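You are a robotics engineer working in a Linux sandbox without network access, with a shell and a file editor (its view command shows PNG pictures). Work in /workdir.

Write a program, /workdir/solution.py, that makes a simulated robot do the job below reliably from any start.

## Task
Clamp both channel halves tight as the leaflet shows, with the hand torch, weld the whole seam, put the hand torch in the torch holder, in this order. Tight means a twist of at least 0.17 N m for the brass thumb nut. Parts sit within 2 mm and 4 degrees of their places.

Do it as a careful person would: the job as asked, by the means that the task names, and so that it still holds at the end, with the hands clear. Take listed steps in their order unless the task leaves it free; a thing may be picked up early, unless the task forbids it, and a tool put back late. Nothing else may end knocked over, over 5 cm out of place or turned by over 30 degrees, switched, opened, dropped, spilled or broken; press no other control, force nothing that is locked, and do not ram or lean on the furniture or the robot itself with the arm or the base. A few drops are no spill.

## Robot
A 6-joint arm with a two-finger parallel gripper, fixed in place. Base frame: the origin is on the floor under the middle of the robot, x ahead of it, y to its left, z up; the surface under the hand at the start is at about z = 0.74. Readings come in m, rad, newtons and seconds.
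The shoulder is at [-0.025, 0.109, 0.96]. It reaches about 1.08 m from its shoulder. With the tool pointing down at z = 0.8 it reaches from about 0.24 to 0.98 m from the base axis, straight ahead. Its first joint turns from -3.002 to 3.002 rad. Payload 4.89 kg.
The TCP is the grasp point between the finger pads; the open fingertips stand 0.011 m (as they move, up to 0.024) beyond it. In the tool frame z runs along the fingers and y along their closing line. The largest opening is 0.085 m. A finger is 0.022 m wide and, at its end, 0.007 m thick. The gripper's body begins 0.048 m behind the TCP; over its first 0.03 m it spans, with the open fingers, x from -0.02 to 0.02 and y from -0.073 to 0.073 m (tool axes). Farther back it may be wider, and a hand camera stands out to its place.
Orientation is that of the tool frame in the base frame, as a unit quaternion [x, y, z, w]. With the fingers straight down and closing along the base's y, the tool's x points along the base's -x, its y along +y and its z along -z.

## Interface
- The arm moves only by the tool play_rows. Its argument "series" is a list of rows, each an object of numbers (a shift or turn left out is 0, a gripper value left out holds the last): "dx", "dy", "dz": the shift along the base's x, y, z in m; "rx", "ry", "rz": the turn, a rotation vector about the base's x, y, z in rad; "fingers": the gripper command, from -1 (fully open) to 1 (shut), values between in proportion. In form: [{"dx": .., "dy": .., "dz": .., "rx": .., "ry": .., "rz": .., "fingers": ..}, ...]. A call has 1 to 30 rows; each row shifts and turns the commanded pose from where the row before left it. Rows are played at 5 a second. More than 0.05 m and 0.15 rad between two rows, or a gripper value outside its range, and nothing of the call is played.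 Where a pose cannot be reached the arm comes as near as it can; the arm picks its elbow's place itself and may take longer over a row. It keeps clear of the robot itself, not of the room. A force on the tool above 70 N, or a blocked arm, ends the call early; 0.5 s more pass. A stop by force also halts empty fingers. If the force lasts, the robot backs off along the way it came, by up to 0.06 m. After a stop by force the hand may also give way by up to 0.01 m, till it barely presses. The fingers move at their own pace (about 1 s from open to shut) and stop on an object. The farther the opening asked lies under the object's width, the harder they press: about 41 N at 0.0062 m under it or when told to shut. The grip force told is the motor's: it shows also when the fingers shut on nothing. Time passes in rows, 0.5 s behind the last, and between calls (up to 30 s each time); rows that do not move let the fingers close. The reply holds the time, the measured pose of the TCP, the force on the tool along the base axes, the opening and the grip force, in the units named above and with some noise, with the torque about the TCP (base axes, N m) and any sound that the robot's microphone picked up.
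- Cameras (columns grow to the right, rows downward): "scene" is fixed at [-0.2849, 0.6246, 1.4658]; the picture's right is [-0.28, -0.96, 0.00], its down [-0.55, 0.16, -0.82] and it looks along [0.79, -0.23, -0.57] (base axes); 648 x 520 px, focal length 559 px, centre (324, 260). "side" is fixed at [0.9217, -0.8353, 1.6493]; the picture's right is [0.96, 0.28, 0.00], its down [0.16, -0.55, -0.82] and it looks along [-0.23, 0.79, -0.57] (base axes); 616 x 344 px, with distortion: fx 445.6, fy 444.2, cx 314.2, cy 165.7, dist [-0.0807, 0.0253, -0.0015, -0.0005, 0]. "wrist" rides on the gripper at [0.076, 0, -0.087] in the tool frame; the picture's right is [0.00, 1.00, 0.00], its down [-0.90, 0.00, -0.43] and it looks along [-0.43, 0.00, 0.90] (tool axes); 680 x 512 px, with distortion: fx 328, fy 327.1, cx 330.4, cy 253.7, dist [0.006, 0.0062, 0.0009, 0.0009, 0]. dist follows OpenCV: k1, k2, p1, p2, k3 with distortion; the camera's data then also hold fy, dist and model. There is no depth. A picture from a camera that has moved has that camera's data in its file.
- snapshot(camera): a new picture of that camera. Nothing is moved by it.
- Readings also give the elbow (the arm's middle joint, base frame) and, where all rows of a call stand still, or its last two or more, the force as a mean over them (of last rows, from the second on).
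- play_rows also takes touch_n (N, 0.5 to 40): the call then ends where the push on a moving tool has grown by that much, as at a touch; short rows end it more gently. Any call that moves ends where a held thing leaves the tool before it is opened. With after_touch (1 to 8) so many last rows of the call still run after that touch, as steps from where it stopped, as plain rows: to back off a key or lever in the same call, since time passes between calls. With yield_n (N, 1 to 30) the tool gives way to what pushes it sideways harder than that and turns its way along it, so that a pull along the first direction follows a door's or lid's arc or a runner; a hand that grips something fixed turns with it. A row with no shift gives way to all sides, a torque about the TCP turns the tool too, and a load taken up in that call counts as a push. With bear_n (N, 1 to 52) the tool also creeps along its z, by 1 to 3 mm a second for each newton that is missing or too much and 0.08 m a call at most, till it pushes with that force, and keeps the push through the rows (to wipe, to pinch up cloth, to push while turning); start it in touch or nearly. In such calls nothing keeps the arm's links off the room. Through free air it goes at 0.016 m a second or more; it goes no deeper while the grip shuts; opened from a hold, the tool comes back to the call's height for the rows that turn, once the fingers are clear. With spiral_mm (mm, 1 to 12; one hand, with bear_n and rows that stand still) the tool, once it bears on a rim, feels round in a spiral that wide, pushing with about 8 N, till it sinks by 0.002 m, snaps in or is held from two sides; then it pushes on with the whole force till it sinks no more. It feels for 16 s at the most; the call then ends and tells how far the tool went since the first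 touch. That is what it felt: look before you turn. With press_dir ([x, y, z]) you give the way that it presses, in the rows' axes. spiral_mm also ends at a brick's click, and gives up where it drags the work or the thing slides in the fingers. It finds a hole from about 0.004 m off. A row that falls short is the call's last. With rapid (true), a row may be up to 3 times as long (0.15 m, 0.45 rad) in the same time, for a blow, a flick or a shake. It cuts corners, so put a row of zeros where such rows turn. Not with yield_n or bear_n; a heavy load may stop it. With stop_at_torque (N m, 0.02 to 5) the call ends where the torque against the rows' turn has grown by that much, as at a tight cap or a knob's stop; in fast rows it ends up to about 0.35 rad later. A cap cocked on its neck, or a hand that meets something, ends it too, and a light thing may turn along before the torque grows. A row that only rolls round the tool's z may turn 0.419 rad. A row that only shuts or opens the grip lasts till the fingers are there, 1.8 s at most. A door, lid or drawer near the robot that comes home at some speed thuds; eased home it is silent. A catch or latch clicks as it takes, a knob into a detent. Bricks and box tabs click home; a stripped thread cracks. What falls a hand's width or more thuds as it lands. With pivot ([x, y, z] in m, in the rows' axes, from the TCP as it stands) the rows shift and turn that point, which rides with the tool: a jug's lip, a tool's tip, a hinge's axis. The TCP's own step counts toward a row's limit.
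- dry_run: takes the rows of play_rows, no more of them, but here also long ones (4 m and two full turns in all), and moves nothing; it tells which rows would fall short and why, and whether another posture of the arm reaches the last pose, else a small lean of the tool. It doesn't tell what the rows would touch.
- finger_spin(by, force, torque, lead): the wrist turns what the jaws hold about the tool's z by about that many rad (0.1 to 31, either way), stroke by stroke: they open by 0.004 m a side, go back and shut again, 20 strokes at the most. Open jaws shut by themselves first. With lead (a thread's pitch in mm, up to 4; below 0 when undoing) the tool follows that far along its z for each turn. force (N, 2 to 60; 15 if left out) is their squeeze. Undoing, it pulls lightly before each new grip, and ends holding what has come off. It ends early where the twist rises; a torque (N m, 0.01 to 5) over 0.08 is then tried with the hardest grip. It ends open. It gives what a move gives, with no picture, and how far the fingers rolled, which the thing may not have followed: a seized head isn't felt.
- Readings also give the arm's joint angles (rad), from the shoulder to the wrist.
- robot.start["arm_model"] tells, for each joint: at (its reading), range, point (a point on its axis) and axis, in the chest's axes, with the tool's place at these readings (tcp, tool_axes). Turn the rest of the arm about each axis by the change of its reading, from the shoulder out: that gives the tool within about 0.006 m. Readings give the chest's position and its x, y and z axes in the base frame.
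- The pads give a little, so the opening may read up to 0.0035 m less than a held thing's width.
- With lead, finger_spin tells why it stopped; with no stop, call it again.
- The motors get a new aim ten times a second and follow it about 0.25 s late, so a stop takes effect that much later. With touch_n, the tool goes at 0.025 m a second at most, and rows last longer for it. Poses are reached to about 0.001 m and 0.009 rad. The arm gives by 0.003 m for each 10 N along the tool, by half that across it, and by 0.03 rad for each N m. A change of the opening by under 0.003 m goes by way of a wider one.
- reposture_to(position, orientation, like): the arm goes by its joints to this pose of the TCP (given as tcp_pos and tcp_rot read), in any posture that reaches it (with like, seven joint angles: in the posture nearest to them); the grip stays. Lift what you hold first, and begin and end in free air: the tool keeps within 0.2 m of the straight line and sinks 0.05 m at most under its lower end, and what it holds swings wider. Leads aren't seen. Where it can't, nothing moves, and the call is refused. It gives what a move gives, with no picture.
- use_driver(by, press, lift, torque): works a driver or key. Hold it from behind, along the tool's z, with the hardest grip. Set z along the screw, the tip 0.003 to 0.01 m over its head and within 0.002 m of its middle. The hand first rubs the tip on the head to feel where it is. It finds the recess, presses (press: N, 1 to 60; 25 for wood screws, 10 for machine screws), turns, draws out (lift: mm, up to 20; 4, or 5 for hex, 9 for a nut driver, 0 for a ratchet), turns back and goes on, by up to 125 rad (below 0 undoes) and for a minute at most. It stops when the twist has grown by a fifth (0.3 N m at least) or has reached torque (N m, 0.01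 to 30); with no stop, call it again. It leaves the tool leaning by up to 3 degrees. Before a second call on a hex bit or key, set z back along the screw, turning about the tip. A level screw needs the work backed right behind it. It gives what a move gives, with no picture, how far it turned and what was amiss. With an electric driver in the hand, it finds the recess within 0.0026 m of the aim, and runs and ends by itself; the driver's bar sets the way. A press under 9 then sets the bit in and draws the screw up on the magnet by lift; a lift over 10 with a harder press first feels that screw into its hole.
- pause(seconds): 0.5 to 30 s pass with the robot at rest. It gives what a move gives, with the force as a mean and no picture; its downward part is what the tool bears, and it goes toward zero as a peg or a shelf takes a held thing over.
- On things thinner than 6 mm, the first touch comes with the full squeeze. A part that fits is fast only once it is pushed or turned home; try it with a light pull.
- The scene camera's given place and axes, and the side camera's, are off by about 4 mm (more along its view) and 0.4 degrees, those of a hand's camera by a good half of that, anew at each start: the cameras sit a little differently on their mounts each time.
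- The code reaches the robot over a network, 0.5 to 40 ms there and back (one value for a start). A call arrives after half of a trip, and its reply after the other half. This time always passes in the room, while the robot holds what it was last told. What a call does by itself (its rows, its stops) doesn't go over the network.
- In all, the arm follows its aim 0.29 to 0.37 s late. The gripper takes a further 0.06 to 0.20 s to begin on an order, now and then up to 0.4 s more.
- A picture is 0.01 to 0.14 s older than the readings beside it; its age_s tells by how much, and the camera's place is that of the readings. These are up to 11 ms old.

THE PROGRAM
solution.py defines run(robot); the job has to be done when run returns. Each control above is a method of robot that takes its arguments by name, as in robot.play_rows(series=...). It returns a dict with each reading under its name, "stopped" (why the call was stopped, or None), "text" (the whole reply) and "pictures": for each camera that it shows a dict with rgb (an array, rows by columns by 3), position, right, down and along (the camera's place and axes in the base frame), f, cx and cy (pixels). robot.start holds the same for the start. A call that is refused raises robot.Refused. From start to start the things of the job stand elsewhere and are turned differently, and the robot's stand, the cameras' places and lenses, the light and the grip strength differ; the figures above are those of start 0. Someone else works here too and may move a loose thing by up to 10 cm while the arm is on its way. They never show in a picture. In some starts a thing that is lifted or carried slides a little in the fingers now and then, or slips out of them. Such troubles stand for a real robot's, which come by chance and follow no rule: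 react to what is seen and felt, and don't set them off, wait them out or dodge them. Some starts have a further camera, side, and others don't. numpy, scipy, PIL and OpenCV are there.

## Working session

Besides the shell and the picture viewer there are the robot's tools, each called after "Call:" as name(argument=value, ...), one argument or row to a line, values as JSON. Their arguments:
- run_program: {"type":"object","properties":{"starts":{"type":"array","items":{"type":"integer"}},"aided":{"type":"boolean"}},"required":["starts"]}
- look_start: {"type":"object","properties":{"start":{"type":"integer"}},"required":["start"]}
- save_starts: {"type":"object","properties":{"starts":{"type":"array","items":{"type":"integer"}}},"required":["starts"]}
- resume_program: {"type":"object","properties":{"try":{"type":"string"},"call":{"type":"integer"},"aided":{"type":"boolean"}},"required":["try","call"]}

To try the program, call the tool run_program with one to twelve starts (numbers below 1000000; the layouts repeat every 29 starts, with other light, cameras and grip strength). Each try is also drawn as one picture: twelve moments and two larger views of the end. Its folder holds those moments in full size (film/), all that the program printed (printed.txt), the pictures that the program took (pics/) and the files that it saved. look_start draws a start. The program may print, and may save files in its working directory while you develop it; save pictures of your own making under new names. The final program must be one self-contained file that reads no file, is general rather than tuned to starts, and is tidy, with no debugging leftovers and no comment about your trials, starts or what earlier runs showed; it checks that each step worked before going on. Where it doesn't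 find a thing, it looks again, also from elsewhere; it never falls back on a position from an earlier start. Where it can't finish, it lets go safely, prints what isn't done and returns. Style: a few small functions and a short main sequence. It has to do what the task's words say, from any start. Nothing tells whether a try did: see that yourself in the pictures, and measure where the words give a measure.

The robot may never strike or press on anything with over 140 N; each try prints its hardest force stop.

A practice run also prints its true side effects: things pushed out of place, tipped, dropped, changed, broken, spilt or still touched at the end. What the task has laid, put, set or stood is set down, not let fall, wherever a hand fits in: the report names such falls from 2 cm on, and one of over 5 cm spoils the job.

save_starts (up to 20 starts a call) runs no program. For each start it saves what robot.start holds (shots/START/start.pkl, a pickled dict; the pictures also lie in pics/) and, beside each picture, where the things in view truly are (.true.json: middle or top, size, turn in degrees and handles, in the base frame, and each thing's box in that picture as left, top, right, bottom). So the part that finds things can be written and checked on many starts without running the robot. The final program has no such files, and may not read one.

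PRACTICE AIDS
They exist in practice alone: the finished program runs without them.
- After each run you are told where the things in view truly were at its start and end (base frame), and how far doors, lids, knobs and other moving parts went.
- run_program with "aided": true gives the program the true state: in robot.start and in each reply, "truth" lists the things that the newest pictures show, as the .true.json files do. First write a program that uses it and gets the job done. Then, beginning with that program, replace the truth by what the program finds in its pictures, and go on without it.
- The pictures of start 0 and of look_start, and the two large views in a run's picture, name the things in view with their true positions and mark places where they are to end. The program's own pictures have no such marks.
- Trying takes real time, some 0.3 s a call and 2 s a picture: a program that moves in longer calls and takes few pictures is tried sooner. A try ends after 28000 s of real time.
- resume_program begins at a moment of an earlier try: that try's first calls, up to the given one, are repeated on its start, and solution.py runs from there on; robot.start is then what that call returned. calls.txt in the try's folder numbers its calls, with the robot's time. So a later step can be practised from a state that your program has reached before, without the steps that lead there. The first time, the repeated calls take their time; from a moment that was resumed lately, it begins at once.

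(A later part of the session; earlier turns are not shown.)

```bash
cd /workdir && cat src/d_arm.py src/e_parts.py
```

```text
# ---------------------------------------------------------------- the arm

def hand_pose(at, yaw, lean=(0, 0, 0)):
    """The tool pointing down with its camera behind the given heading, then leaned by a rotation vector."""
    return pose(at, lean) @ spin("z", yaw) @ DOWN


def yaw_and_lean(tool):
    axis = np.cross((0, 0, -1), tool[:3, 2])
    lean = axis / (norm(axis) + 1e-12) * np.arctan2(norm(axis), -tool[2, 2])
    return heading(pose(turn=-lean) @ tool @ DOWN), lean


class Arm:
    """The robot's controls, in the jig's frame."""

    def __init__(self, robot):
        self.robot, self.reply = robot, robot.start
        self.frame, self.mount, self.tint = shift(z=BENCH_HEIGHT), np.zeros(6), 1
        model = robot.start["arm_model"]
        joints, side = 1000 * np.array(model["point"]), np.array(model["axis"][1])
        flat = joints - np.outer(joints @ side, side)
        self.root = 1000 * np.array(robot.start["chest position"]) + joints[0]
        self.offset = (joints[6] - joints[0]) @ side
        self.upper, self.fore = norm(flat[3] - flat[1]), norm(flat[4] - flat[3])
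        self.flange = abs((1000 * np.array(model["tcp"]) - joints[5]) @ model["axis"][6])
        self.wrist = abs((joints[6] - joints[4]) @ model["axis"][5])
        self.told_aim = self.frame @ self.pose
        self.lens = inv(self.told_aim) @ camera_pose(robot.start["pictures"]["wrist"])
        self.held = None

    @property
    def aim(self):
        """The pose that the arm was last told to hold."""
        return inv(self.frame) @ self.told_aim

    @property
    def pose(self):
        reading = pose(1000 * np.array(self.reply["tcp_pos"]), Rotation.from_quat(self.reply["tcp_rot"]).as_rotvec())
        return inv(self.frame) @ reading

    @property
    def opening(self):
        return 1000 * self.reply["gripper_width"]

    @property
    def force(self):
        return np.array(self.reply.get("mean force", self.reply["contact_force"])) @ self.frame[:3, :3]

    def bearing(self, point):
        """The direction from the robot to a point, in degrees."""
        way = point - apply(inv(self.frame), self.root)
        return np.degrees(np.arctan2(way[1], way[0]))

    def easy_yaw(self, point):
        """The hand's yaw over a point that leaves the last joint in the middle of its range."""
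        return self.bearing(point) - 10

    def links(self, tool, spare=6):
        """Points along the wrist and forearm at this pose, or None where it is out of reach."""
        tool = self.frame @ tool
        centre = tool[:3, 3] - self.flange * tool[:3, 2] - self.root
        if norm(centre[:2]) < 330:
            return None
        swing = np.arctan2(centre[1], centre[0]) - np.arcsin(self.offset / norm(centre[:2]))
        ahead, side = spin("z", np.degrees(swing))[:3, :2].T
        axis = np.cross(tool[:3, 2], side)
        if norm(axis) < 0.35:
            return None
        axis /= norm(axis)
        joint = centre - self.wrist * axis
        out, up = joint @ ahead, joint[2]
        span = np.hypot(out, up)
        if not 260 < span < self.upper + self.fore - spare or axis @ tool[:3, 0] > np.cos(np.radians(9)):
            return None
        rise = np.arctan2(up, out) + np.arccos((span ** 2 + self.upper ** 2 - self.fore ** 2) / (2 * span * self.upper))
        elbow = self.upper * (np.cos(rise) * ahead + (0, 0, np.sin(rise)))
        points = np.vstack([np.linspace(centre, joint, 3), np.linspace(joint - self.offset * side, elbow, 6)])
        return apply(inv(self.frame), self.root + points)

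    def line(self, start, goal, step=40, turn=7.5):
        """Poses along a straight line, turning the way that the last joint allows."""
        ends = []
        for tool in (start, goal):
            yaw, lean = yaw_and_lean(tool)
            middle = self.easy_yaw(tool[:3, 3])
            ends.append(np.r_[tool[:3, 3], middle + wrap(yaw - middle), lean])
        change = ends[1] - ends[0]
        if abs(wrap(change[3])) < 20:
            change[3] = wrap(change[3])
        count = int(max(norm(change[:3]) / step, (abs(change[3]) + np.degrees(norm(change[4:]))) / turn)) + 1
        return [hand_pose(v[:3], v[3], v[4:]) for v in ends[0] + np.outer(np.arange(1, count + 1) / count, change)]

    def follow(self, poses, rest=0, opening=None, **options):
        """Play a path from the present aim on. Returns why it was stopped, if it was."""
        path = [self.told_aim] + [self.frame @ p for p in poses]
        path += path[-1:] * rest
        steps = [np.r_[(b[:3, 3] - a[:3, 3]) / 1000, turn_of(b @ inv(a))] for a, b in zip(path, path[1:])]
        rows = [dict(zip(("dx", "dy", "dz", "rx", "ry", "rz"), map(float, step))) for step in steps]
        if opening is not None:
            rows[0]["fingers"] = float(np.clip(1 - 2 * opening / 85, -1, 1))
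        for i in range(0, len(rows), 30):
            self.reply = self.robot.play_rows(series=rows[i:i + 30], **options)
            self.told_aim = self.frame @ self.pose
            if self.reply["stopped"] or "out of reach" in self.reply["text"]:
                return self.reply["stopped"] or "out of reach"
        if "bear_n" not in options:
            miss = difference(self.told_aim, path[-1])
            self.told_aim = nudged(path[-1], miss * (0.5 if rest and poses and not options else 0))
        return None

    def move(self, goal, step=40, **options):
        return self.follow(self.line(self.aim, goal, step), **options)

    def fingers(self, opening):
        self.follow([], 1, opening)

    def align(self, goal):
        """Go to a pose in free air, and correct it a few times by what is measured."""
        for _ in range(4):
            if self.move(goal, 10, rest=1):
                raise Trouble("the hand met something")
            LOG("align", difference(self.pose, goal))
            if (abs(difference(self.pose, goal)) < (0.6, 0.6, 1, 0.5, 0.5, 0.22)).all():
                return

    def look(self):
        picture = self.robot.snapshot(camera="wrist")["pictures"]["wrist"]
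        view = View(picture, self.frame @ self.pose, self.lens, self.opening)
        view.gain = view.gain * self.tint
        return view.place(self.frame, self.mount)


@functools.lru_cache(None)
def hand_points(opening, step):
    return np.vstack([skin(finger_boxes(opening)[i::3], s) for i, s in enumerate((step / 2, step, 1.5 * step))]
                     + [skin(PALM + CAMERA_BODY, 2 * step)])


def near(boxes, point, radius):
    places, halves = np.array([b[0] for b in boxes]).reshape(-1, 4, 4), np.array([b[1] for b in boxes]).reshape(-1, 3)
    out = abs(np.einsum("bi,bij->bj", point - places[:, :3, 3], places[:, :3, :3])) - halves
    return list(itertools.compress(boxes, norm(np.maximum(out, 0), axis=1) < radius))


def room_at(arm, tool, points, boxes, spare=6):
    """The least gap between the boxes and the arm with these points in its hand; -1000 out of reach."""
    links = arm.links(tool, spare)
    if links is None:
        return -1000
    placed = apply(tool, points)
    low, high = placed.min(0), placed.max(0)
    close = near(boxes, (low + high) / 2, norm(high - low) / 2 + 30)
    return min(distance(placed, close).min(), distance(links, ROOM + TORCH_AT_REST[:2] + [BENCH]).min() - 70)


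HEIGHTS = (0, 55, 70, 85, 105, 140, 190, 240, 290, 330)
CROSSINGS = [(450, -200), (250, -200), (0, -170), (-250, -120), (210, 0)]


def raised(arm, tool, height):
    """The pose lifted to a height, and drawn toward the robot as far as the reach demands."""
    back = -spin("z", arm.bearing(tool[:3, 3]))[:3, 0]
    poses = [shift(*pull * back) @ shift(z=max(0, height - tool[2, 3])) @ tool for pull in range(0, 200, 10)]
    return next((p for p in poses if arm.links(p, 2) is not None), poses[0])


def routes(arm, start, goal):
    """Ways from one pose to another, the low and short ones first. Corners: start, back, up, across, down."""
    ways, hub = [], apply(inv(arm.frame), arm.root)
    for height, back in itertools.product(HEIGHTS, (0, 45) if tilt_of(start) < 172 else (0,)):
        first, last = raised(arm, start @ shift(z=-back), height), raised(arm, goal, height)
        places = CROSSINGS + [(first[:2, 3] + last[:2, 3]) / 2 * (1 - k) + k * hub[:2] for k in (0.15, 0.3)]
        vias = [[]] + [[shift(*place - p[:2, 3], max(first[2, 3], last[2, 3]) - p[2, 3]) @ p]
                       for place in places for p in (first, last)]
        for via in vias:
            way = [start, start @ shift(z=-back), first] + via + [last, goal]
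            length = norm(np.diff([p[:3, 3] for p in way], axis=0), axis=1).sum()
            ways.append((length + 4 * height + 30 * len(via) + back, len(ways), way))
    return [way for _, _, way in sorted(ways)]


def travel(arm, goal, boxes, opening=None, rest=0):
    """Go to a pose through free air: up, across and down, no higher than need be."""
    start = arm.aim
    points = hand_points(round(max(arm.opening, opening or 0)), 16)
    if arm.held:
        points = np.vstack([points, apply(arm.held.grip, skin(arm.held.shape.solids, 10))])

    def room(tool):
        return room_at(arm, tool, points, boxes + [BENCH], 0)

    ends = [max(room(p) - 1.5, -100) for p in (start, goal)]
    for margin, way in itertools.product((10, 3), routes(arm, start, goal)):
        needs = np.minimum(margin, [ends[0]] * 2 + [margin] * (len(way) - 4) + [ends[1]])
        legs = [leg for leg in zip(way, way[1:], needs) if not np.allclose(leg[0], leg[1])]
        checks = [(p, need) for a, b, need in legs for p in arm.line(a, b, 1.5 * margin, 0.6 * margin)]
        if all(room(p) > need for first in (3, 1, 0, 2) for p, need in checks[first::4]):
            pace = 4 * margin
            stopped = arm.follow([p for a, b, _ in legs for p in arm.line(a, b, pace)] or [goal], rest, opening)
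            if stopped:
                raise Trouble(stopped)
            return
    raise Unreachable("no free way")


def viewpoint(arm, points, boxes, slant, span, yaws=range(0, 360, 30)):
    """The handiest free pose from which the camera sees the points from this far and this obliquely."""
    target, now = points.mean(0), arm.pose
    hand, fingers = hand_points(85, 16), finger_boxes(85) + PALM[:2]
    outward = spin("z", arm.bearing(target))[:3, 1]
    options = []
    for yaw, tilt, extra, aslant in itertools.product(yaws, (0, 12, 24), (0, 50, 110), (0, 12, -12)):
        ray = spin("z", yaw) @ spin("y", 90 - slant - aslant)
        eye = target - (span + extra) * ray[:3, 0]
        tool = hand_pose(eye, yaw, -np.radians(tilt) * outward) @ shift(*-LENS[:3, 3])
        local = apply(inv(tool @ LENS), points)
        seen = ((abs(local[:, :2] / local[:, 2:]) < (0.93, 0.7)).all(1)
                & ~hidden(points, eye, moved(tool, fingers) + near(boxes, (target + eye) / 2, span)))
        turning = abs(wrap(yaw - arm.bearing(target)) - wrap(yaw_and_lean(now)[0] - arm.bearing(now[:3, 3])))
        options.append((400 * (1 - seen.mean()) + tilt + 0.5 * extra + abs(aslant) + 0.15 * turning, len(options), tool))
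    for _, _, tool in sorted(options):
        if arm.links(tool, 15) is not None and room_at(arm, tool, hand, boxes + [BENCH]) > 18:
            return tool
    raise Unreachable("no place to look from")


def look_from(arm, tool, boxes, opening=85):
    travel(arm, tool, boxes, opening, rest=2)
    return arm.look()


def camera_at(arm, x, y, z, yaw=90, tilt=0):
    """The pose that puts the camera here, drawn toward the robot as far as the reach demands."""
    lean = spin("z", yaw)[:3, 1] * -np.radians(tilt)
    back = -spin("z", arm.bearing(np.array([x, y, z])))[:3, 0]
    for pull in sorted(range(-150, 400, 10), key=abs):
        tool = hand_pose((x, y, z) + pull * back, yaw, lean) @ shift(*-LENS[:3, 3])
        if arm.links(tool, 15) is not None:
            return tool
    raise Unreachable("no place to look from")


CLUTTER = [box(-600, 600, -400, 365, 0, 50)]


def sight_jig(arm):
    """The jig's rough pose by the scene camera; while that is unsure, the hand moves off and looks too."""
    start, sightings = arm.aim, []
    for swing in (0, 25, -25, 50, -50):
        if swing:
            arm.move(spin("z", swing) @ shift(z=60) @ start, rest=2)
            sightings.append(spot_jig(arm.look()))
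        picture = arm.robot.snapshot(camera="scene")["pictures"]["scene"]
        sightings.append(spot_jig(View(picture).place(arm.frame, np.zeros(6))))
        score, where = max(sightings, key=lambda sighting: sighting[0])
        if score > 0.72:
            return where
    raise Trouble("the jig is not in sight")


def find_jig(arm):
    """Move the working frame onto the jig and calibrate the hand's camera on it. Returns the views."""
    arm.frame = arm.frame @ sight_jig(arm)
    boxes = STATION + CLUTTER
    views = [look_from(arm, camera_at(arm, 60, -100, 370), boxes)]
    arm.frame, arm.mount = calibrate(views, arm.frame @ spot_jig(views[0])[1], arm.mount, COARSE)
    for x, y, z, yaw, tilt in ((90, -60, 230, 90, 0), (90, 0, 230, 180, 0), (0, -160, 230, 90, 25),
                               (-90, -60, 230, 90, 0), (-90, 0, 230, 0, 0)):
        views.append(look_from(arm, camera_at(arm, x, y, z, yaw, tilt), boxes))
    arm.frame, arm.mount = calibrate(views, arm.frame, np.zeros(6), SEARCH + FINE[-1:])
    LOG("jig", agreement(JIG_SHAPE, np.eye(4), views, FITTINGS[:4]), arm.mount)
    if agreement(JIG_SHAPE, np.eye(4), views, FITTINGS[:4]) < 0.5:
        raise Trouble("the jig's outline does not fit the pictures")
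    arm.tint = white_balance(views)
    for view in views:
        view.gain = view.gain * arm.tint
    return views


# ---------------------------------------------------------------- the loose parts

SHEET = 3.0
ALONG_X = spin("z", 90) @ spin("x", 90)
L_PROFILE = [(-27.5, -16), (27.5, -16), (27.5, 16), (27.5 - SHEET, 16), (27.5 - SHEET, SHEET - 16), (-27.5, SHEET - 16)]
COPPER = Shape("copper backing bar", [prism(oblong(100, 10), -5, 5)], [box(-100, 100, -10, 10, -5, 5)],
               is_copper, 1, (200, 20, 16), [np.eye(4), spin("x", 90)], steepest=0.7)
BAR = Shape("hold-down bar", [prism(oblong(120, 11), -6, 6)]
            + [prism(circle(4.5, x), -6, 6, rims_only=True) for x in (STUD_X, -STUD_X)],
            [box(-120, 120, -11, 11, -6, 6)], is_blue, 2, (240, 22, 12), [np.eye(4), spin("x", 90)])
STOP = Shape("side stop", [prism(oblong(30, 7), -7.5, 7.5, 1.5)]
             + [prism(circle(3.7, x), -15.5, -8.5, 0.8, coloured=False) for x in (HOLE_X, -HOLE_X)],
             [box(-30, 30, -7, 7, -7.5, 7.5), box(17, 23, -3, 3, -15.5, -7.5), box(-23, -17, -3, 3, -15.5, -7.5)],
             is_yellow, 2, (60, 14, 16), [spin("x", a) for a in (0, 90, -90, 180)])
HALF = Shape("channel half", [prism(L_PROFILE, -85, 85, where=ALONG_X)],
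             [box(-85, 85, -27.5, 27.5, -16, SHEET - 16), box(-85, 85, 27.5 - SHEET, 27.5, -16, 16)],
             is_steel, 2, (170, 55, 3), [spin("z", a) @ spin("x", b) for a in (0, 180) for b in (0, -90)])
NUT = Shape("thumb nut", [prism(circle(10.6, count=32), -2.6, 8.6, 1.5), prism(circle(7.5, count=24), -9, -3, 1.5),
                          prism(circle(4, count=24), -9, 9, rims_only=True)],
            drum(10.6, -2.6, 8.6) + drum(7.5, -9, -2), is_yellow, 4, (21, 21, 13),
            [np.eye(4), spin("x", 180)] + [spin("z", a) @ spin("y", 90) for a in range(0, 360, 45)])
NUT_FACE = np.stack([np.c_[circle(radius, count=24), np.full(24, 8.8)] for radius in np.arange(5.5, 9.1, 0.5)], 1)
KINDS = (COPPER, BAR, HALF, STOP, NUT)


class Part:
    """A loose part: where it is, the views that show it there, and the place on the jig that it fills."""

    def __init__(self, shape, where, views=()):
        self.shape, self.where, self.views, self.place = shape, where, list(views), None
        self.grip, self.grasp, self.is_sure, self.is_stuck = None, None, False, False

    @property
    def boxes(self):
        return moved(self.where, self.shape.solids)

    @property
    def at(self):
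        return self.where[:3, 3]


def boxes_of(parts, but=None):
    return [b for part in parts if part is not but for b in part.boxes]


def obstacles(parts, but=None):
    return STATION + boxes_of(parts, but)


def covered(view, boxes, grow):
    """A mask of the picture's pixels that the boxes cover."""
    mask = np.zeros(view.rgb.shape[:2], np.uint8)
    for one in boxes:
        points = skin([one], max(one[1]) / 4)
        local = apply(inv(view.pose), points)
        points = points[(local[:, 2] > 5) & (norm(local[:, :2], axis=1) < 2.5 * local[:, 2])]
        if len(points) > 2:
            cv2.fillConvexPoly(mask, cv2.convexHull(view.project(points).round().astype(np.int32)), 1)
    return cv2.dilate(mask, np.ones((2 * grow + 1, 2 * grow + 1), np.uint8)) > 0


SURE = 0.72
CELL = 2.0
GRID = np.stack(np.meshgrid(np.arange(-580, 580, CELL), np.arange(-420, 360, CELL)), -1)
SCREENS = ROOM + TORCH_AT_REST + HOLDER[1:]


def evidence(shape, views, known, height):
    """A map at this height: how much the views show the shape's colour where no known part explains it."""
    total, weight = np.zeros(GRID.shape[:2]), np.zeros(GRID.shape[:2])
    points = np.dstack([GRID, np.full(GRID.shape[:2], height)])
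    for view in views:
        usable = ~covered(view, view.hand + SCREENS, 3)
        share = shape.colour(view.rgb * view.gain) * usable * ~covered(view, boxes_of(known), 2)
        looks = sample(np.dstack([share, usable]).astype(np.float32), view.project(points))
        nearness = (300 / norm(points - view.eye, axis=2)) ** 4
        total += looks[..., 0] * nearness
        weight += looks[..., 1] * nearness
    return (total / (weight + 0.02)).astype(np.float32)


def best_spot(shape, shown, height):
    """Where the shape's footprint best fits the map: the match, and a level pose."""
    length, width, _ = shape.footprint
    _, _, stats, _ = cv2.connectedComponentsWithStats((shown > 0.4).astype(np.uint8))
    size = int(length / 2 / CELL) + 6
    cells = np.stack(np.meshgrid(*[np.arange(-size, size + 1) * CELL] * 2), -1)
    best = (0, None)
    for yaw in range(0, 180, 180 if length == width else max(3, 500 // length)):
        gap = (abs(cells @ spin("z", yaw)[:2, :2]) - (length / 2, width / 2)).max(-1)
        inside, rim = gap <= 0, (gap > 3) & (gap < 9)
        kernel = inside / inside.sum() - 0.6 * rim / rim.sum()
        for x, y, w, h, area in stats[1:]:
            if area * CELL ** 2 > 0.25 * length * width:
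                score = cv2.filter2D(shown[y:y + h, x:x + w], -1, kernel, borderType=cv2.BORDER_CONSTANT)
                row, column = np.unravel_index(score.argmax(), score.shape)
                if score.max() > best[0]:
                    best = (score.max(), shift(*GRID[y + row, x + column], height) @ spin("z", yaw))
    return best


def settled(shape, where, parts=()):
    """The pose let down on to what the station and the seated parts have under it."""
    points = apply(where, shape.points)
    floor = np.zeros(len(points))
    for place, half in JIG + RACKS + HOLDER[:1] + boxes_of(p for p in parts if p.place and p.shape is not NUT):
        over = (abs(points[:, :2] - place[:2, 3]) < np.maximum(half[:2] - 4, 2)).all(1)
        floor[over] = np.maximum(floor[over], place[2, 3] + half[2])
    return shift(z=(floor - points[:, 2]).max()) @ where


def screens(point, parts, but=None):
    """The boxes that may hide a thing at this point."""
    shrunk = [(where, half - 0.6) for where, half in near(JIG + RACKS, point, 40) + near(boxes_of(parts, but), point, 150)]
    return SCREENS + shrunk


def best_views(views, shape, where, others, most):
    points = apply(where, shape.points[::5])
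    worth = [v.sees(points, others).mean() ** 2 / norm(v.eye - where[:3, 3]) for v in views]
    return [views[i] for i in np.argsort(worth)[::-1][:most] if worth[i] > 0]


def likeness(shape, where, views, others):
    """The agreement, lessened for a nut whose broad end is not evenly lit: its other end has a step there."""
    face, evens = apply(where, NUT_FACE), []
    for view in views if shape is NUT else ():
        sight = view.eye - where[:3, 3]
        if sight @ where[:3, 2] > 0.7 * norm(sight) and view.sees(face[:, -1], others).all():
            red = sample(view.rgb, view.project(face))[..., 0]
            evens.append(np.mean(np.ptp(red, axis=1) < 0.2 * np.median(red)))
    return agreement(shape, where, views, others) * (0.7 + 0.3 * ramp(max(evens, default=1), 0.3, 0.6))


def identify(shape, spot, views, parts, but=None):
    """Try each way that the shape can rest or lean at this spot. Returns the best one's agreement and pose."""
    others = screens(spot[:3, 3], parts, but)
    solid = JIG + RACKS + [BENCH] + boxes_of(parts, but)
    views = best_views(views, shape, spot, others, 4)
    if not views:
        return 0, spot

    def rated(guess, looseness, passes, doubt=0):
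        where = fit(shape, guess, views, looseness, others, passes)
        sunk = -distance(apply(where, shape.points), solid).min()
        return likeness(shape, where, views, others) - doubt - 0.3 * ramp(sunk, 2, 6), where

    def ranked(rated_poses):
        return sorted(rated_poses, key=lambda t: -t[0])

    guesses = [settled(shape, spot @ rest, parts) for rest in shape.rests]
    guesses += [shift(z=-8) @ g for g in guesses if apply(g, shape.points)[:, 2].min() > 11]
    tried = ranked(rated(g, LEVEL, SEARCH[1:]) for g in guesses)
    tried = ranked(tried + [rated(where, FREE, SEARCH[2:] + FINE[1:], 0.07) for _, where in tried[:2]])
    if tried[0][0] < SURE and (shape.is_round or apply(guesses[0], shape.points)[:, 2].min() > 2):
        count = 2 if shape.is_round else None
        turns = [spin(axis, a) @ rest for axis in "xy" for a in (15, -15) for rest in shape.rests[:count]]
        tried += [rated(spot @ turn, FREE, SEARCH, 0.07) for turn in turns + shape.rests[2:] * shape.is_round]
    return ranked(tried)[0]


def sightings(shape, views, parts, height):
    """The poses, with their agreement, of what has the shape's colour and size at about this height."""
    shown = evidence(shape, views, [p for p in parts if p.shape.colour is shape.colour], height)
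    for _ in range(shape.count + 2):
        match, spot = best_spot(shape, shown, height)
        if match < 0.3:
            return
        yield identify(shape, spot, views, parts)
        gap = (abs((GRID - spot[:2, 3]) @ spot[:2, :2]) - np.array(shape.footprint[:2]) / 2).max(-1)
        shown[gap < 3] = 0


def missing(parts, shape):
    return shape.count - sum(part.shape is shape for part in parts)


def discover(parts, views):
    """Add the parts that the views show and the list lacks; doubtful ones only when no height shows better."""
    doubtful = []

    def add(shape, score, where):
        overlap = distance(apply(where, shape.points), boxes_of(p for p in parts if p.shape is shape)) < 1
        if missing(parts, shape) and overlap.mean() < 0.3:
            parts.append(Part(shape, where, views))
            parts[-1].is_sure = score > SURE and tilt_of(where) < 0.1 and not shape.is_round

    for lift, shape in itertools.product((0, 14, 28, 42), KINDS):
        for score, where in sightings(shape, views, parts, shape.footprint[2] + lift) if missing(parts, shape) else ():
            LOG("discover", shape.name, lift, score, where[:3, 3], heading(where), tilt_of(where))
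            if score > SURE:
                add(shape, score, where)
            elif score > 0.52:
                doubtful.append((shape, score, where))
            if not missing(parts, shape):
                break
    for sighting in sorted(doubtful, key=lambda t: -t[1]):
        add(*sighting)


def still_there(part, parts, views):
    """Refine the part's pose in new views. False if they show that it has gone or moved."""
    others = screens(part.at, parts, part)
    views = best_views(views, part.shape, part.where, others, 3)
    if sum(visible_edges(v, part.shape, part.where, others)[3].sum() for v in views) < 25:
        return True
    where = fit(part.shape, part.where, views, LEVEL, others, SEARCH[1:])
    miss, score = difference(where, part.where), agreement(part.shape, where, views, others)
    LOG("still there", part.shape.name, miss, score)
    if score < 0.5 or norm(miss[:3]) > 4 or abs(miss[5]) > 3 + 12 * part.shape.is_round:
        return False
    if part.place is None:
        part.where = where
    return True


ROUNDS = [[(-300, -70, 90), (-300, -300, 90), (0, -300, 90), (250, -260, 90), (450, -200, 90), (450, -40, 90),
           (220, -20, 90), (0, 30, 90)],
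          [(-150, 0, 180), (-400, -180, 150), (-150, -340, 90), (150, -340, 90), (480, -300, 60), (520, 40, 120),
           (200, 120, 30), (60, 140, 90), (60, -100, 0)]]


def places_near(arm, point):
    """Three poses from which the camera sees the bench around a point, from different sides."""
    ring = np.c_[circle(70, *point[:2], 8), np.full(8, 20)]
    for yaws in ((60, 90, 120), (150, 180, 210), (30, 0, -30)):
        with contextlib.suppress(Unreachable):
            yield viewpoint(arm, ring, STATION + CLUTTER, 20, 260, yaws)


def places_over(arm, spots):
    for x, y, yaw in spots:
        with contextlib.suppress(Unreachable):
            yield camera_at(arm, x, y, 350, yaw)


def shows_whole(view, part):
    return norm(view.eye - part.at) < 420 and view.sees(apply(part.where, part.shape.points[::5])).mean() > 0.9


def survey(arm, parts, views=(), around=None):
    """Look over the bench and bring the list of parts up to date; from more places while one is missing."""
    views = list(views)
    rounds = [places_over(arm, spots) for spots in ROUNDS]
    for tools in rounds if around is None else [places_near(arm, around)] + rounds:
        for tool in tools:
            with contextlib.suppress(Trouble):
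                views.append(look_from(arm, tool, STATION + CLUTTER))
        parts[:] = [p for p in parts if p.place or still_there(p, parts, [v for v in views if shows_whole(v, p)])]
        discover(parts, views)
        if not any(missing(parts, shape) for shape in KINDS):
            return


def best_pose(part, parts):
    """The likeness and pose of a part in its views: refined, at rest, or found afresh near by."""
    shape, others = part.shape, screens(part.at, parts, part)
    views = best_views(part.views, shape, part.where, others, 4)
    refined = fit(shape, part.where, views, FREE, others, SEARCH[2:])
    tried = [identify(shape, shift(*part.at) @ spin("z", heading(part.where)), part.views, parts, part),
             (likeness(shape, refined, views, others) - 0.07, refined)]
    if max(score for score, _ in tried) < 0.62:
        height = shape.footprint[2] + max(0, apply(part.where, shape.points)[:, 2].min())
        afresh = sightings(shape, part.views[-2:], [p for p in parts if p is not part], height)
        tried += [(score - 0.07, where) for score, where in afresh if norm(where[:3, 3] - part.at) < 35]
    return max(tried, key=lambda t: t[0])


def inspect(arm, parts, part):
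    """Look at a part from near by to see how it lies: from two sides unless it plainly stands upright."""
    yaws, length = np.arange(0, 360, 30), part.shape.footprint[0]
    for slant in () if part.is_sure else (38, 20):
        points = apply(part.where, part.shape.points[::9])
        try:
            tool = viewpoint(arm, points, obstacles(parts), slant, 160 + length / 4, yaws)
            part.views.append(look_from(arm, tool, obstacles(parts)))
        except Unreachable:
            continue
        score, where = best_pose(part, parts)
        LOG("inspect", part.shape.name, where[:3, 3], tilt_of(where), score)
        last, others = part.views[-1:], screens(part.at, parts, part)
        if score < 0.45 or agreement(part.shape, fit(part.shape, where, last, LEVEL, others, FINE), last, others) < 0.35:
            parts.remove(part)
            raise Trouble(f"the {part.shape.name} is not where it was")
        part.where = where
        if score > 0.75 and tilt_of(where) < 0.1 and len(part.views) > 1:
            break
        yaws = yaws[abs(wrap(yaws - yaw_and_lean(tool)[0])) > 70]
    if part.shape in (COPPER, BAR) and tilt_of(part.where) > 100:
        part.where = part.where @ spin("x", 180)
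    part.is_sure = True
```

```bash
cd /workdir && cat src/f_grasp.py src/g_hand.py src/h_jig.py
```

```text
# ---------------------------------------------------------------- choosing a grasp

class Grasp:
    """A way to hold a shape: the tool's pose in the shape's frame and the width between the pads.

    The hand may come in askew, as "reach" tells; the closing pads then rock the part square.
    """

    def __init__(self, hold, width, cost, roll=0):
        pads = shift(z=tip_reach(width) - 6)
        self.hold, self.width, self.cost = hold, width, cost + 4 * abs(roll)
        self.reach = hold @ pads @ spin("x", roll) @ inv(pads)


def pinches(frames, width, depths, offsets, pitches, cost=0, rolls=(0,)):
    """Grasps that close along each frame's y. The first depth and offset are the ones liked best."""
    return [Grasp(frame @ spin("z", flip) @ spin("y", pitch) @ DOWN @ shift(offset, 0, depth - tip_reach(width)),
                  width, cost + 3 * abs(depth - depths[0]) + abs(offset - offsets[0]), roll)
            for frame, flip, depth, offset, pitch, roll in itertools.product(
                frames, (0, 180), depths, offsets, pitches, rolls)]


def across_corners(width, height):
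    """Rough grasps on a bar that lies rolled, as when it is wedged in the groove."""
    return [grasp for roll in np.radians((20, -20, 35, -35, 50, -50, 65, -65)) for grasp in pinches(
        [pose(turn=(roll, 0, 0))], round(width * np.cos(roll) + height * abs(np.sin(roll))), (5, 2), (0, 30), (0,), 31)]


PITCHES = (0, 12, -12, 24, -24, 36, -36)
ROLLS = (0, 10, -10, 20, -20)
ALL_ROUND = range(-180, 180, 9)
SIDES = [spin("x", 90), spin("x", -90)]
GRASPS = {
    COPPER: (pinches([np.eye(4)], 20, (3,), (6, 0, 30, 50), PITCHES)
             + pinches(SIDES, 10, (-2, -4), (0, 30), PITCHES) + across_corners(20, 10)),
    BAR: (pinches([np.eye(4)], 22, (3.5, 0), (14, 0, 35, 55), PITCHES)
          + pinches(SIDES, 12, (-2, -4), (0, 30), PITCHES) + across_corners(22, 12)),
    HALF: (pinches([shift(0, 27.5 - SHEET / 2, 16)], SHEET, (14, 9), (0, 18, -18, 40, -40), PITCHES)
           + pinches([shift(0, -27.5, SHEET / 2 - 16) @ spin("x", 90)], SHEET, (14,), (0, 18, -18), PITCHES)),
    STOP: (pinches([np.eye(4), spin("x", 180)], 14, (5, 1.5, -2), (0, 8, -8, 16, -16), PITCHES)
           + pinches([shift(x) for x in (0, 12, -12, 22, -22)], 14, (5,), (0,), PITCHES + (48, -48), 31, ROLLS)
           + pinches(SIDES, 15, (4.5, 1, -2), (0, 3, -3), PITCHES)
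           + pinches([spin("z", 90)], 60, (5, 1.5, -2), (0, 4, -4, 8, -8), ALL_ROUND, 25)),
    NUT: (pinches([shift(z=3) @ spin("z", a) for a in range(0, 180, 15)], 22, (5, 2, 0), (0, 4, -4), ALL_ROUND)
          + pinches([spin("z", a) @ spin("x", 90) for a in range(0, 360, 15)], 18, (5, 1, -2), (0, 4, -4), (0,), 20)),
}


def clearance(arm, tool, opening, boxes, backs):
    """The least gap around the hand as it comes in to this pose along its fingers."""
    gap = 1e3
    for back in backs:
        gap = min(gap, room_at(arm, tool @ shift(z=-back), hand_points(opening, 6), boxes))
        if gap < 0.5:
            break
    return gap


def best_opening(arm, shape, where, hold, width, boxes):
    """The gap that the hand has around a part held like this, and the opening that leaves the most."""
    tool = where @ hold
    shut = clearance(arm, tool, width, boxes + [BENCH], [0])
    if shut < 0.5:
        return shut, width
    around = boxes + moved(where, shape.solids) + moved(shift(z=-3), [BENCH])
    return max((min(clearance(arm, tool, opening, around, (0, 15, 35, HOVER)), 3 * shut), opening)
               for opening in np.minimum(width + np.array([5, 9, 16]), 85))


HOVER = 60


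def options(arm, shape, where, boxes, price):
    """The grasps that the hand can take on a part, with their openings: the better ones first."""
    queue = []
    for grasp in GRASPS[shape]:
        tool = where @ grasp.reach
        if tilt_of(tool) > 128 and abs(tool[2, 1]) < 0.6 and price(grasp) is not None:
            yaw, lean = yaw_and_lean(tool)
            awkward = 15 * norm(lean) + 40 * abs(tool[2, 1]) + abs(wrap(yaw - arm.bearing(where[:3, 3]))) / 40
            heapq.heappush(queue, (grasp.cost + price(grasp) + awkward, len(queue), grasp, None))
    while queue:
        cost, index, grasp, opening = heapq.heappop(queue)
        if opening is not None:
            yield grasp, opening
            continue
        gap, opening = best_opening(arm, shape, where, grasp.reach, grasp.width, boxes)
        if gap > 0.8:
            heapq.heappush(queue, (cost + 15 * max(0, 3.5 - gap), index, grasp, opening))


def if_square(grasp):
    """The price of a grasp for fitting a part: only those from straight above will do."""
    return 0 if tilt_of(grasp.hold) > 179 and grasp.cost <= 30 else None


def lie(shape, where):
    """How a part comes to lie (0 upright, 1 on its side, 2 upside down) and by how many degrees it misses that."""
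    way, slope = round(tilt_of(where) / 90), 0 if shape.is_round else 57 * abs(where[2, 0])
    return way, max(abs(tilt_of(where) - 90 * way), slope if slope < 7 else 90)


@functools.lru_cache(None)
def landing(shape, grasp):
    """The most upright way to set a part down from this grasp: its price and pose on the bare bench.

    A long part that stands on its narrow side is set down leaning, so that it tips on to its broad one.
    """
    hand, choices = hand_points(grasp.width, 16), []
    leans = [("y", a, 13 if shape.is_round else 7) for a in range(-51, 52, 3)]
    for axis, degrees, allowed in leans + [("x", a, 45) for a in (0, 47, -47) if shape.footprint[0] > 100]:
        where = spin(axis, degrees) @ DOWN @ inv(grasp.hold)
        way, miss = lie(shape, where)
        where[:3, 3] = 0, 0, -(shape.points @ where[2, :3]).min()
        heights = apply(where @ grasp.hold, hand)[:, 2] - np.where(hand[:, 2] < -40, 5, 1.2)
        if miss < allowed and heights.min() > 0:
            choices.append((100 * way + 2 * miss + 0.2 * abs(degrees), len(choices), where))
    price, _, where = min(choices, default=(None, 0, None))
    return price, where


SPOTS = [np.array([x, y, 0]) for x in range(-360, 441, 40) for y in range(-300, -120, 30)]


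def free_pose(arm, part, grasp, boxes):
    """A pose on the bench to set the part down in, from which it can be taken on; and the opening for it."""
    shape, (price, landed) = part.shape, landing(part.shape, grasp)
    if price is None:
        raise Unreachable(f"the {shape.name} cannot be set down from this grasp")
    hub = apply(inv(arm.frame), arm.root)
    gaps = distance(np.array(SPOTS), boxes)
    costs = [norm(s - part.at) + 6 * max(0, 110 - gap) + 2 * max(0, abs(norm((s - hub)[:2]) - 580) - 110)
             for s, gap in zip(SPOTS, gaps)]
    now = yaw_and_lean(part.where @ grasp.hold)[0]

    def onward(next_grasp):
        if price < 100:
            return if_square(next_grasp)
        then = landing(shape, next_grasp)[0]
        return then if then is not None and then // 100 < price // 100 else None

    poses = (shift(*SPOTS[i]) @ spin("z", now + turn) @ landed
             for i in np.argsort(costs)[:25] for turn in (0, 45, -45, 90, -90, 135, -135, 180))
    fits = ((where, *best_opening(arm, shape, where, grasp.hold, grasp.width, boxes))
            for where in poses if distance(apply(where, shape.points), boxes).min() > 22)
    for where, _, opening in itertools.islice((f for f in fits if f[1] > 2.2), 24):
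        if next(options(arm, shape, at_rest(shape, where), boxes, onward), None):
            return where, opening
    raise Unreachable(f"no free place for the {shape.name}")


def at_rest(shape, where):
    """The pose into which a part rocks when it is let go."""
    axis = np.cross(where[:3, 2], (0, 0, 1))
    rock = np.radians(tilt_of(where) - 90 * lie(shape, where)[0]) * axis / (norm(axis) + 1e-9)
    return settled(shape, nudged(where, np.r_[0, 0, 0, np.degrees(rock)]))


# ---------------------------------------------------------------- picking and placing

EMPTY = 0.85


def grip(arm, part, grasp, run_in):
    """Come in along the fingers and close them on a part."""
    tool = part.where @ grasp.reach
    arm.align(tool @ shift(z=-run_in))
    if arm.move(tool, 5, touch_n=10):
        raise Trouble(f"the fingers met something by the {part.shape.name}")
    LOG("at grasp", difference(arm.pose, tool), arm.force)
    part.grip, part.grasp = inv(arm.pose) @ tool @ inv(grasp.hold), grasp
    part.grip[1, 3] = inv(grasp.hold)[1, 3]
    arm.fingers(0)
    LOG("gripped", arm.opening, arm.force)
    arm.held, part.views, part.place, part.is_sure = part, [], None, False
    check_held(arm)


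def pick(arm, parts, part, grasp, opening):
    """Look once more from just above, grip the part and lift it."""
    view = look_from(arm, part.where @ grasp.reach @ shift(z=-HOVER), obstacles(parts), opening)
    if not still_there(part, parts, [view]):
        parts.remove(part)
        raise Trouble(f"the {part.shape.name} has moved")
    grip(arm, part, grasp, 22)
    arm.follow(arm.line(arm.aim, shift(z=10) @ arm.aim, 5) + [shift(z=10) @ arm.aim @ shift(z=-12)], 1)
    LOG("lifted", arm.opening, arm.force, arm.reply["grasp_force"])
    check_held(arm)


def is_held(arm):
    width = arm.held.grasp.width
    return abs(arm.opening - width + 0.5) < min(12 if arm.held.shape is TORCH else 3, 0.55 * width)


def check_held(arm):
    if not is_held(arm):
        raise Trouble(f"the {arm.held.shape.name} is not in the fingers")


def pose_in_fingers(shape, expected, view):
    """The agreement and pose of a held part that may have shifted along the pads, sunk or pitched between them.

    The frame is level, with y along the closing line. A nut mirrors what is around it, so only its edges count.
    """
    shifting, sagging = np.array([3, 0.5, 0.001, 0.001, 0.001, 1]), np.array([0.3, 0.5, 3, 0.001, 3, 1])
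    tried = [fit(shape, shift(x) @ expected, [view], shifting, (), FINE) for x in (0, 1.5, -1.5, 4, -4, 8, -8)]
    tried += [fit(shape, nudged(expected, np.array([0, 0, -sink, 0, pitch, 0])), [view], sagging, (), FINE)
              for sink, pitch in itertools.product((0, 2, 4, 7), (0, 4, -4, 12, -12, 24, -24))]
    tried += [] if shape.is_round else [fit(shape, expected, [view], sagging)]
    tests = (False,) if shape.is_round else (True, False)
    doubts = [abs(difference(found, expected)) @ (0.02, 0.02, 0.02, 0, 0.006, 0) for found in tried]
    scores = [agreement(shape, found, [view], (), tests) - doubt for found, doubt in zip(tried, doubts)]
    return max(scores), tried[np.argmax(scores)]


def carry(arm, parts, where):
    """Take the held part to a pose in the air, and measure how it lies in the fingers there."""
    part = arm.held
    travel(arm, where @ inv(part.grip), obstacles(parts, part), rest=2)
    check_held(arm)
    view = arm.look()
    level = shift(*arm.pose[:3, 3]) @ spin("z", yaw_and_lean(arm.pose)[0])
    expected = inv(level) @ arm.pose @ part.grip
    score, found = pose_in_fingers(part.shape, expected, view.place(arm.frame @ level, arm.mount))
    LOG("in hand", difference(found, expected), score)
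    if score > 0.4:
        part.grip = inv(arm.pose) @ level @ found


def release(arm, opening):
    """Open the fingers and draw them back."""
    part, arm.held = arm.held, None
    part.where = arm.pose @ part.grip
    arm.fingers(opening)
    arm.move(arm.aim @ shift(z=-HOVER), 15, rest=2)


def set_down(arm, parts, where, opening):
    """Lower the held part till it touches the bench, let go and see where it has come to rest."""
    part = arm.held
    carry(arm, parts, shift(z=14) @ where)
    arm.move(shift(z=-6) @ where @ inv(part.grip), 2, touch_n=4)
    LOG("set down", difference(arm.pose @ part.grip, where), arm.force)
    release(arm, opening)
    part.where = at_rest(part.shape, part.where)
    part.views = [arm.look()]
    inspect(arm, parts, part)


def restage(arm, parts, part):
    """Move a part to a free place on the bench, turning it toward upright on the way."""
    boxes = obstacles(parts, part)
    choices = options(arm, part.shape, part.where, boxes, lambda grasp: landing(part.shape, grasp)[0])
    for grasp, opening in itertools.islice(choices, 5):
        with contextlib.suppress(Unreachable):
            where, wide = free_pose(arm, part, grasp, boxes)
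            LOG("restage", part.shape.name, part.at, tilt_of(part.where), "lean", np.degrees(yaw_and_lean(part.where @ grasp.reach)[1]), grasp.cost, grasp.width, opening, "to", where[:3, 3], tilt_of(where))
            pick(arm, parts, part, grasp, opening)
            break
    else:
        raise Trouble(f"the {part.shape.name} cannot be reached")
    set_down(arm, parts, where, wide)


def direct_grasp(arm, parts, part, goals):
    """A grasp that suits both the part where it lies and one of its goals, or None."""
    boxes = obstacles(parts, part)
    choices = options(arm, part.shape, part.where, boxes, if_square) if tilt_of(part.where) < 25 else ()
    for grasp, opening in itertools.islice(choices, 12):
        if goals is None:
            return grasp, opening, None, None
        for goal in sorted(goals, key=lambda g: abs(wrap(yaw_and_lean(g @ grasp.hold)[0] - arm.bearing(g[:3, 3])))):
            gap, wide = best_opening(arm, part.shape, goal, grasp.hold, grasp.width, boxes)
            if gap > 0.5:
                return grasp, opening, goal, wide
    return None


def lies_on_jig(part):
    return part.place is None and (abs(apply(part.where, part.shape.points)[:, :2]) < PLATE[1][:2] - 4).all(1).any()


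def fetch(arm, parts, shape, goals):
    """Clear the jig, then take a free part in a grasp that suits a goal. Returns that goal and the opening there."""
    free = [part for part in parts if part.shape is shape and part.place is None]
    if not free:
        raise Trouble(f"no {shape.name} is in sight")
    part = min(free, key=lambda p: norm(p.at) - 1e3 * lies_on_jig(p))
    for stray in sorted(parts, key=lambda p: -p.at[2]):
        if stray is not part and lies_on_jig(stray):
            inspect(arm, parts, stray)
            restage(arm, parts, stray)
    inspect(arm, parts, part)
    for _ in range(6):
        plan = direct_grasp(arm, parts, part, goals)
        if plan:
            pick(arm, parts, part, *plan[:2])
            return plan[2:]
        restage(arm, parts, part)
    raise Trouble(f"the {shape.name} cannot be brought upright")


# ---------------------------------------------------------------- setting up the jig

class Place:
    """Where a part belongs on the jig, and from how high above it the part has to be guided in."""

    def __init__(self, shape, where, rim):
        self.shape, self.where, self.rim = shape, where, rim
        self.goals = [where] if shape is HALF else [where, where @ spin("z", 180)]


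NUT_SEAT = 39
PLACES = ([Place(COPPER, shift(z=10), 10)]
          + [Place(STOP, shift(0, HOLE_Y * j, 22.5), 8) for j in (1, -1)]
          + [Place(HALF, shift(0, 27.5 * j, 31) @ spin("z", 90 - 90 * j), 15) for j in (1, -1)]
          + [Place(BAR, shift(0, STUD_Y * j, 24), 20) for j in (1, -1)]
          + [Place(NUT, shift(STUD_X * i, STUD_Y * j, NUT_SEAT), 8) for j in (1, -1) for i in (1, -1)])


def height_over(arm, goal):
    """How far the held part is above its goal, the give of the arm aside."""
    return (arm.pose @ arm.held.grip)[2, 3] - goal[2, 3]


def feel_in(arm, goal, rim, spiral):
    """Bear the held part on its place and feel round till it sinks in."""
    arm.align(shift(z=rim + 2) @ goal @ inv(arm.held.grip))
    return arm.follow([], 5, bear_n=10, spiral_mm=spiral)


def lay_against_stop(arm, goal, rim, spiral):
    """Lower a channel half clear of its stop, draw it out against the stop and let it down."""
    outward = 2.5 * goal[:3, 1]
    arm.align(shift(*-outward) @ shift(z=rim + 3) @ goal @ inv(arm.held.grip))
    if not arm.move(shift(z=1.5 - rim) @ arm.aim, 3, touch_n=5):
        arm.move(shift(*1.6 * outward) @ arm.aim, 1, touch_n=3)
        arm.move(shift(z=-8) @ arm.aim, 1, touch_n=6)
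    LOG("laid", difference(arm.pose @ arm.held.grip, goal))
    if height_over(arm, goal) > 1.5:
        arm.follow([], 5, bear_n=8, spiral_mm=spiral)


def check_seated(arm, parts, part, goal):
    """Make sure by looking that a part sits in its place; from a second side too if in doubt."""
    views, others = [arm.look()], screens(goal[:3, 3], parts, part)
    for _ in range(2):
        where = fit(part.shape, goal, views, LEVEL, others, SEARCH[2:])
        free = fit(part.shape, where, views, np.array([5, 5, 5, 0.3, 3, 3]), others, FINE)
        miss, score = difference(where, goal), agreement(part.shape, where, views, others)
        LOG("seated", miss, score, difference(free, goal))
        if score > 0.6 and norm(miss[:2]) < 1.7 and abs(miss[5]) < 2 and abs(free[2, 3] - goal[2, 3]) < 1.8:
            part.where = where
            return
        yaws = yaw_and_lean(arm.pose)[0] + np.array([90, -90, 60, -60])
        tool = viewpoint(arm, apply(goal, part.shape.points[::9]), obstacles(parts), 35, 200, yaws)
        views.append(look_from(arm, tool, obstacles(parts)))
    raise Trouble(f"the {part.shape.name} does not sit in its place")


def install(arm, parts, place):
    """Fetch a part and seat it on the jig."""
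    goal, opening = fetch(arm, parts, place.shape, place.goals)
    part, guide = arm.held, lay_against_stop if place.shape is HALF else feel_in
    for spiral in (3, 6):
        carry(arm, parts, shift(z=place.rim + 7) @ goal)
        guide(arm, goal, place.rim, spiral)
        LOG("guided", difference(arm.pose @ part.grip, goal), arm.force)
        check_held(arm)
        if height_over(arm, goal) < (1.8 if place.shape is HALF else 3):
            release(arm, opening)
            check_seated(arm, parts, part, goal)
            part.place = place
            return
        arm.move(shift(z=place.rim + 7 - height_over(arm, goal)) @ arm.aim, 5)
    raise Trouble(f"the {place.shape.name} does not go in")
```

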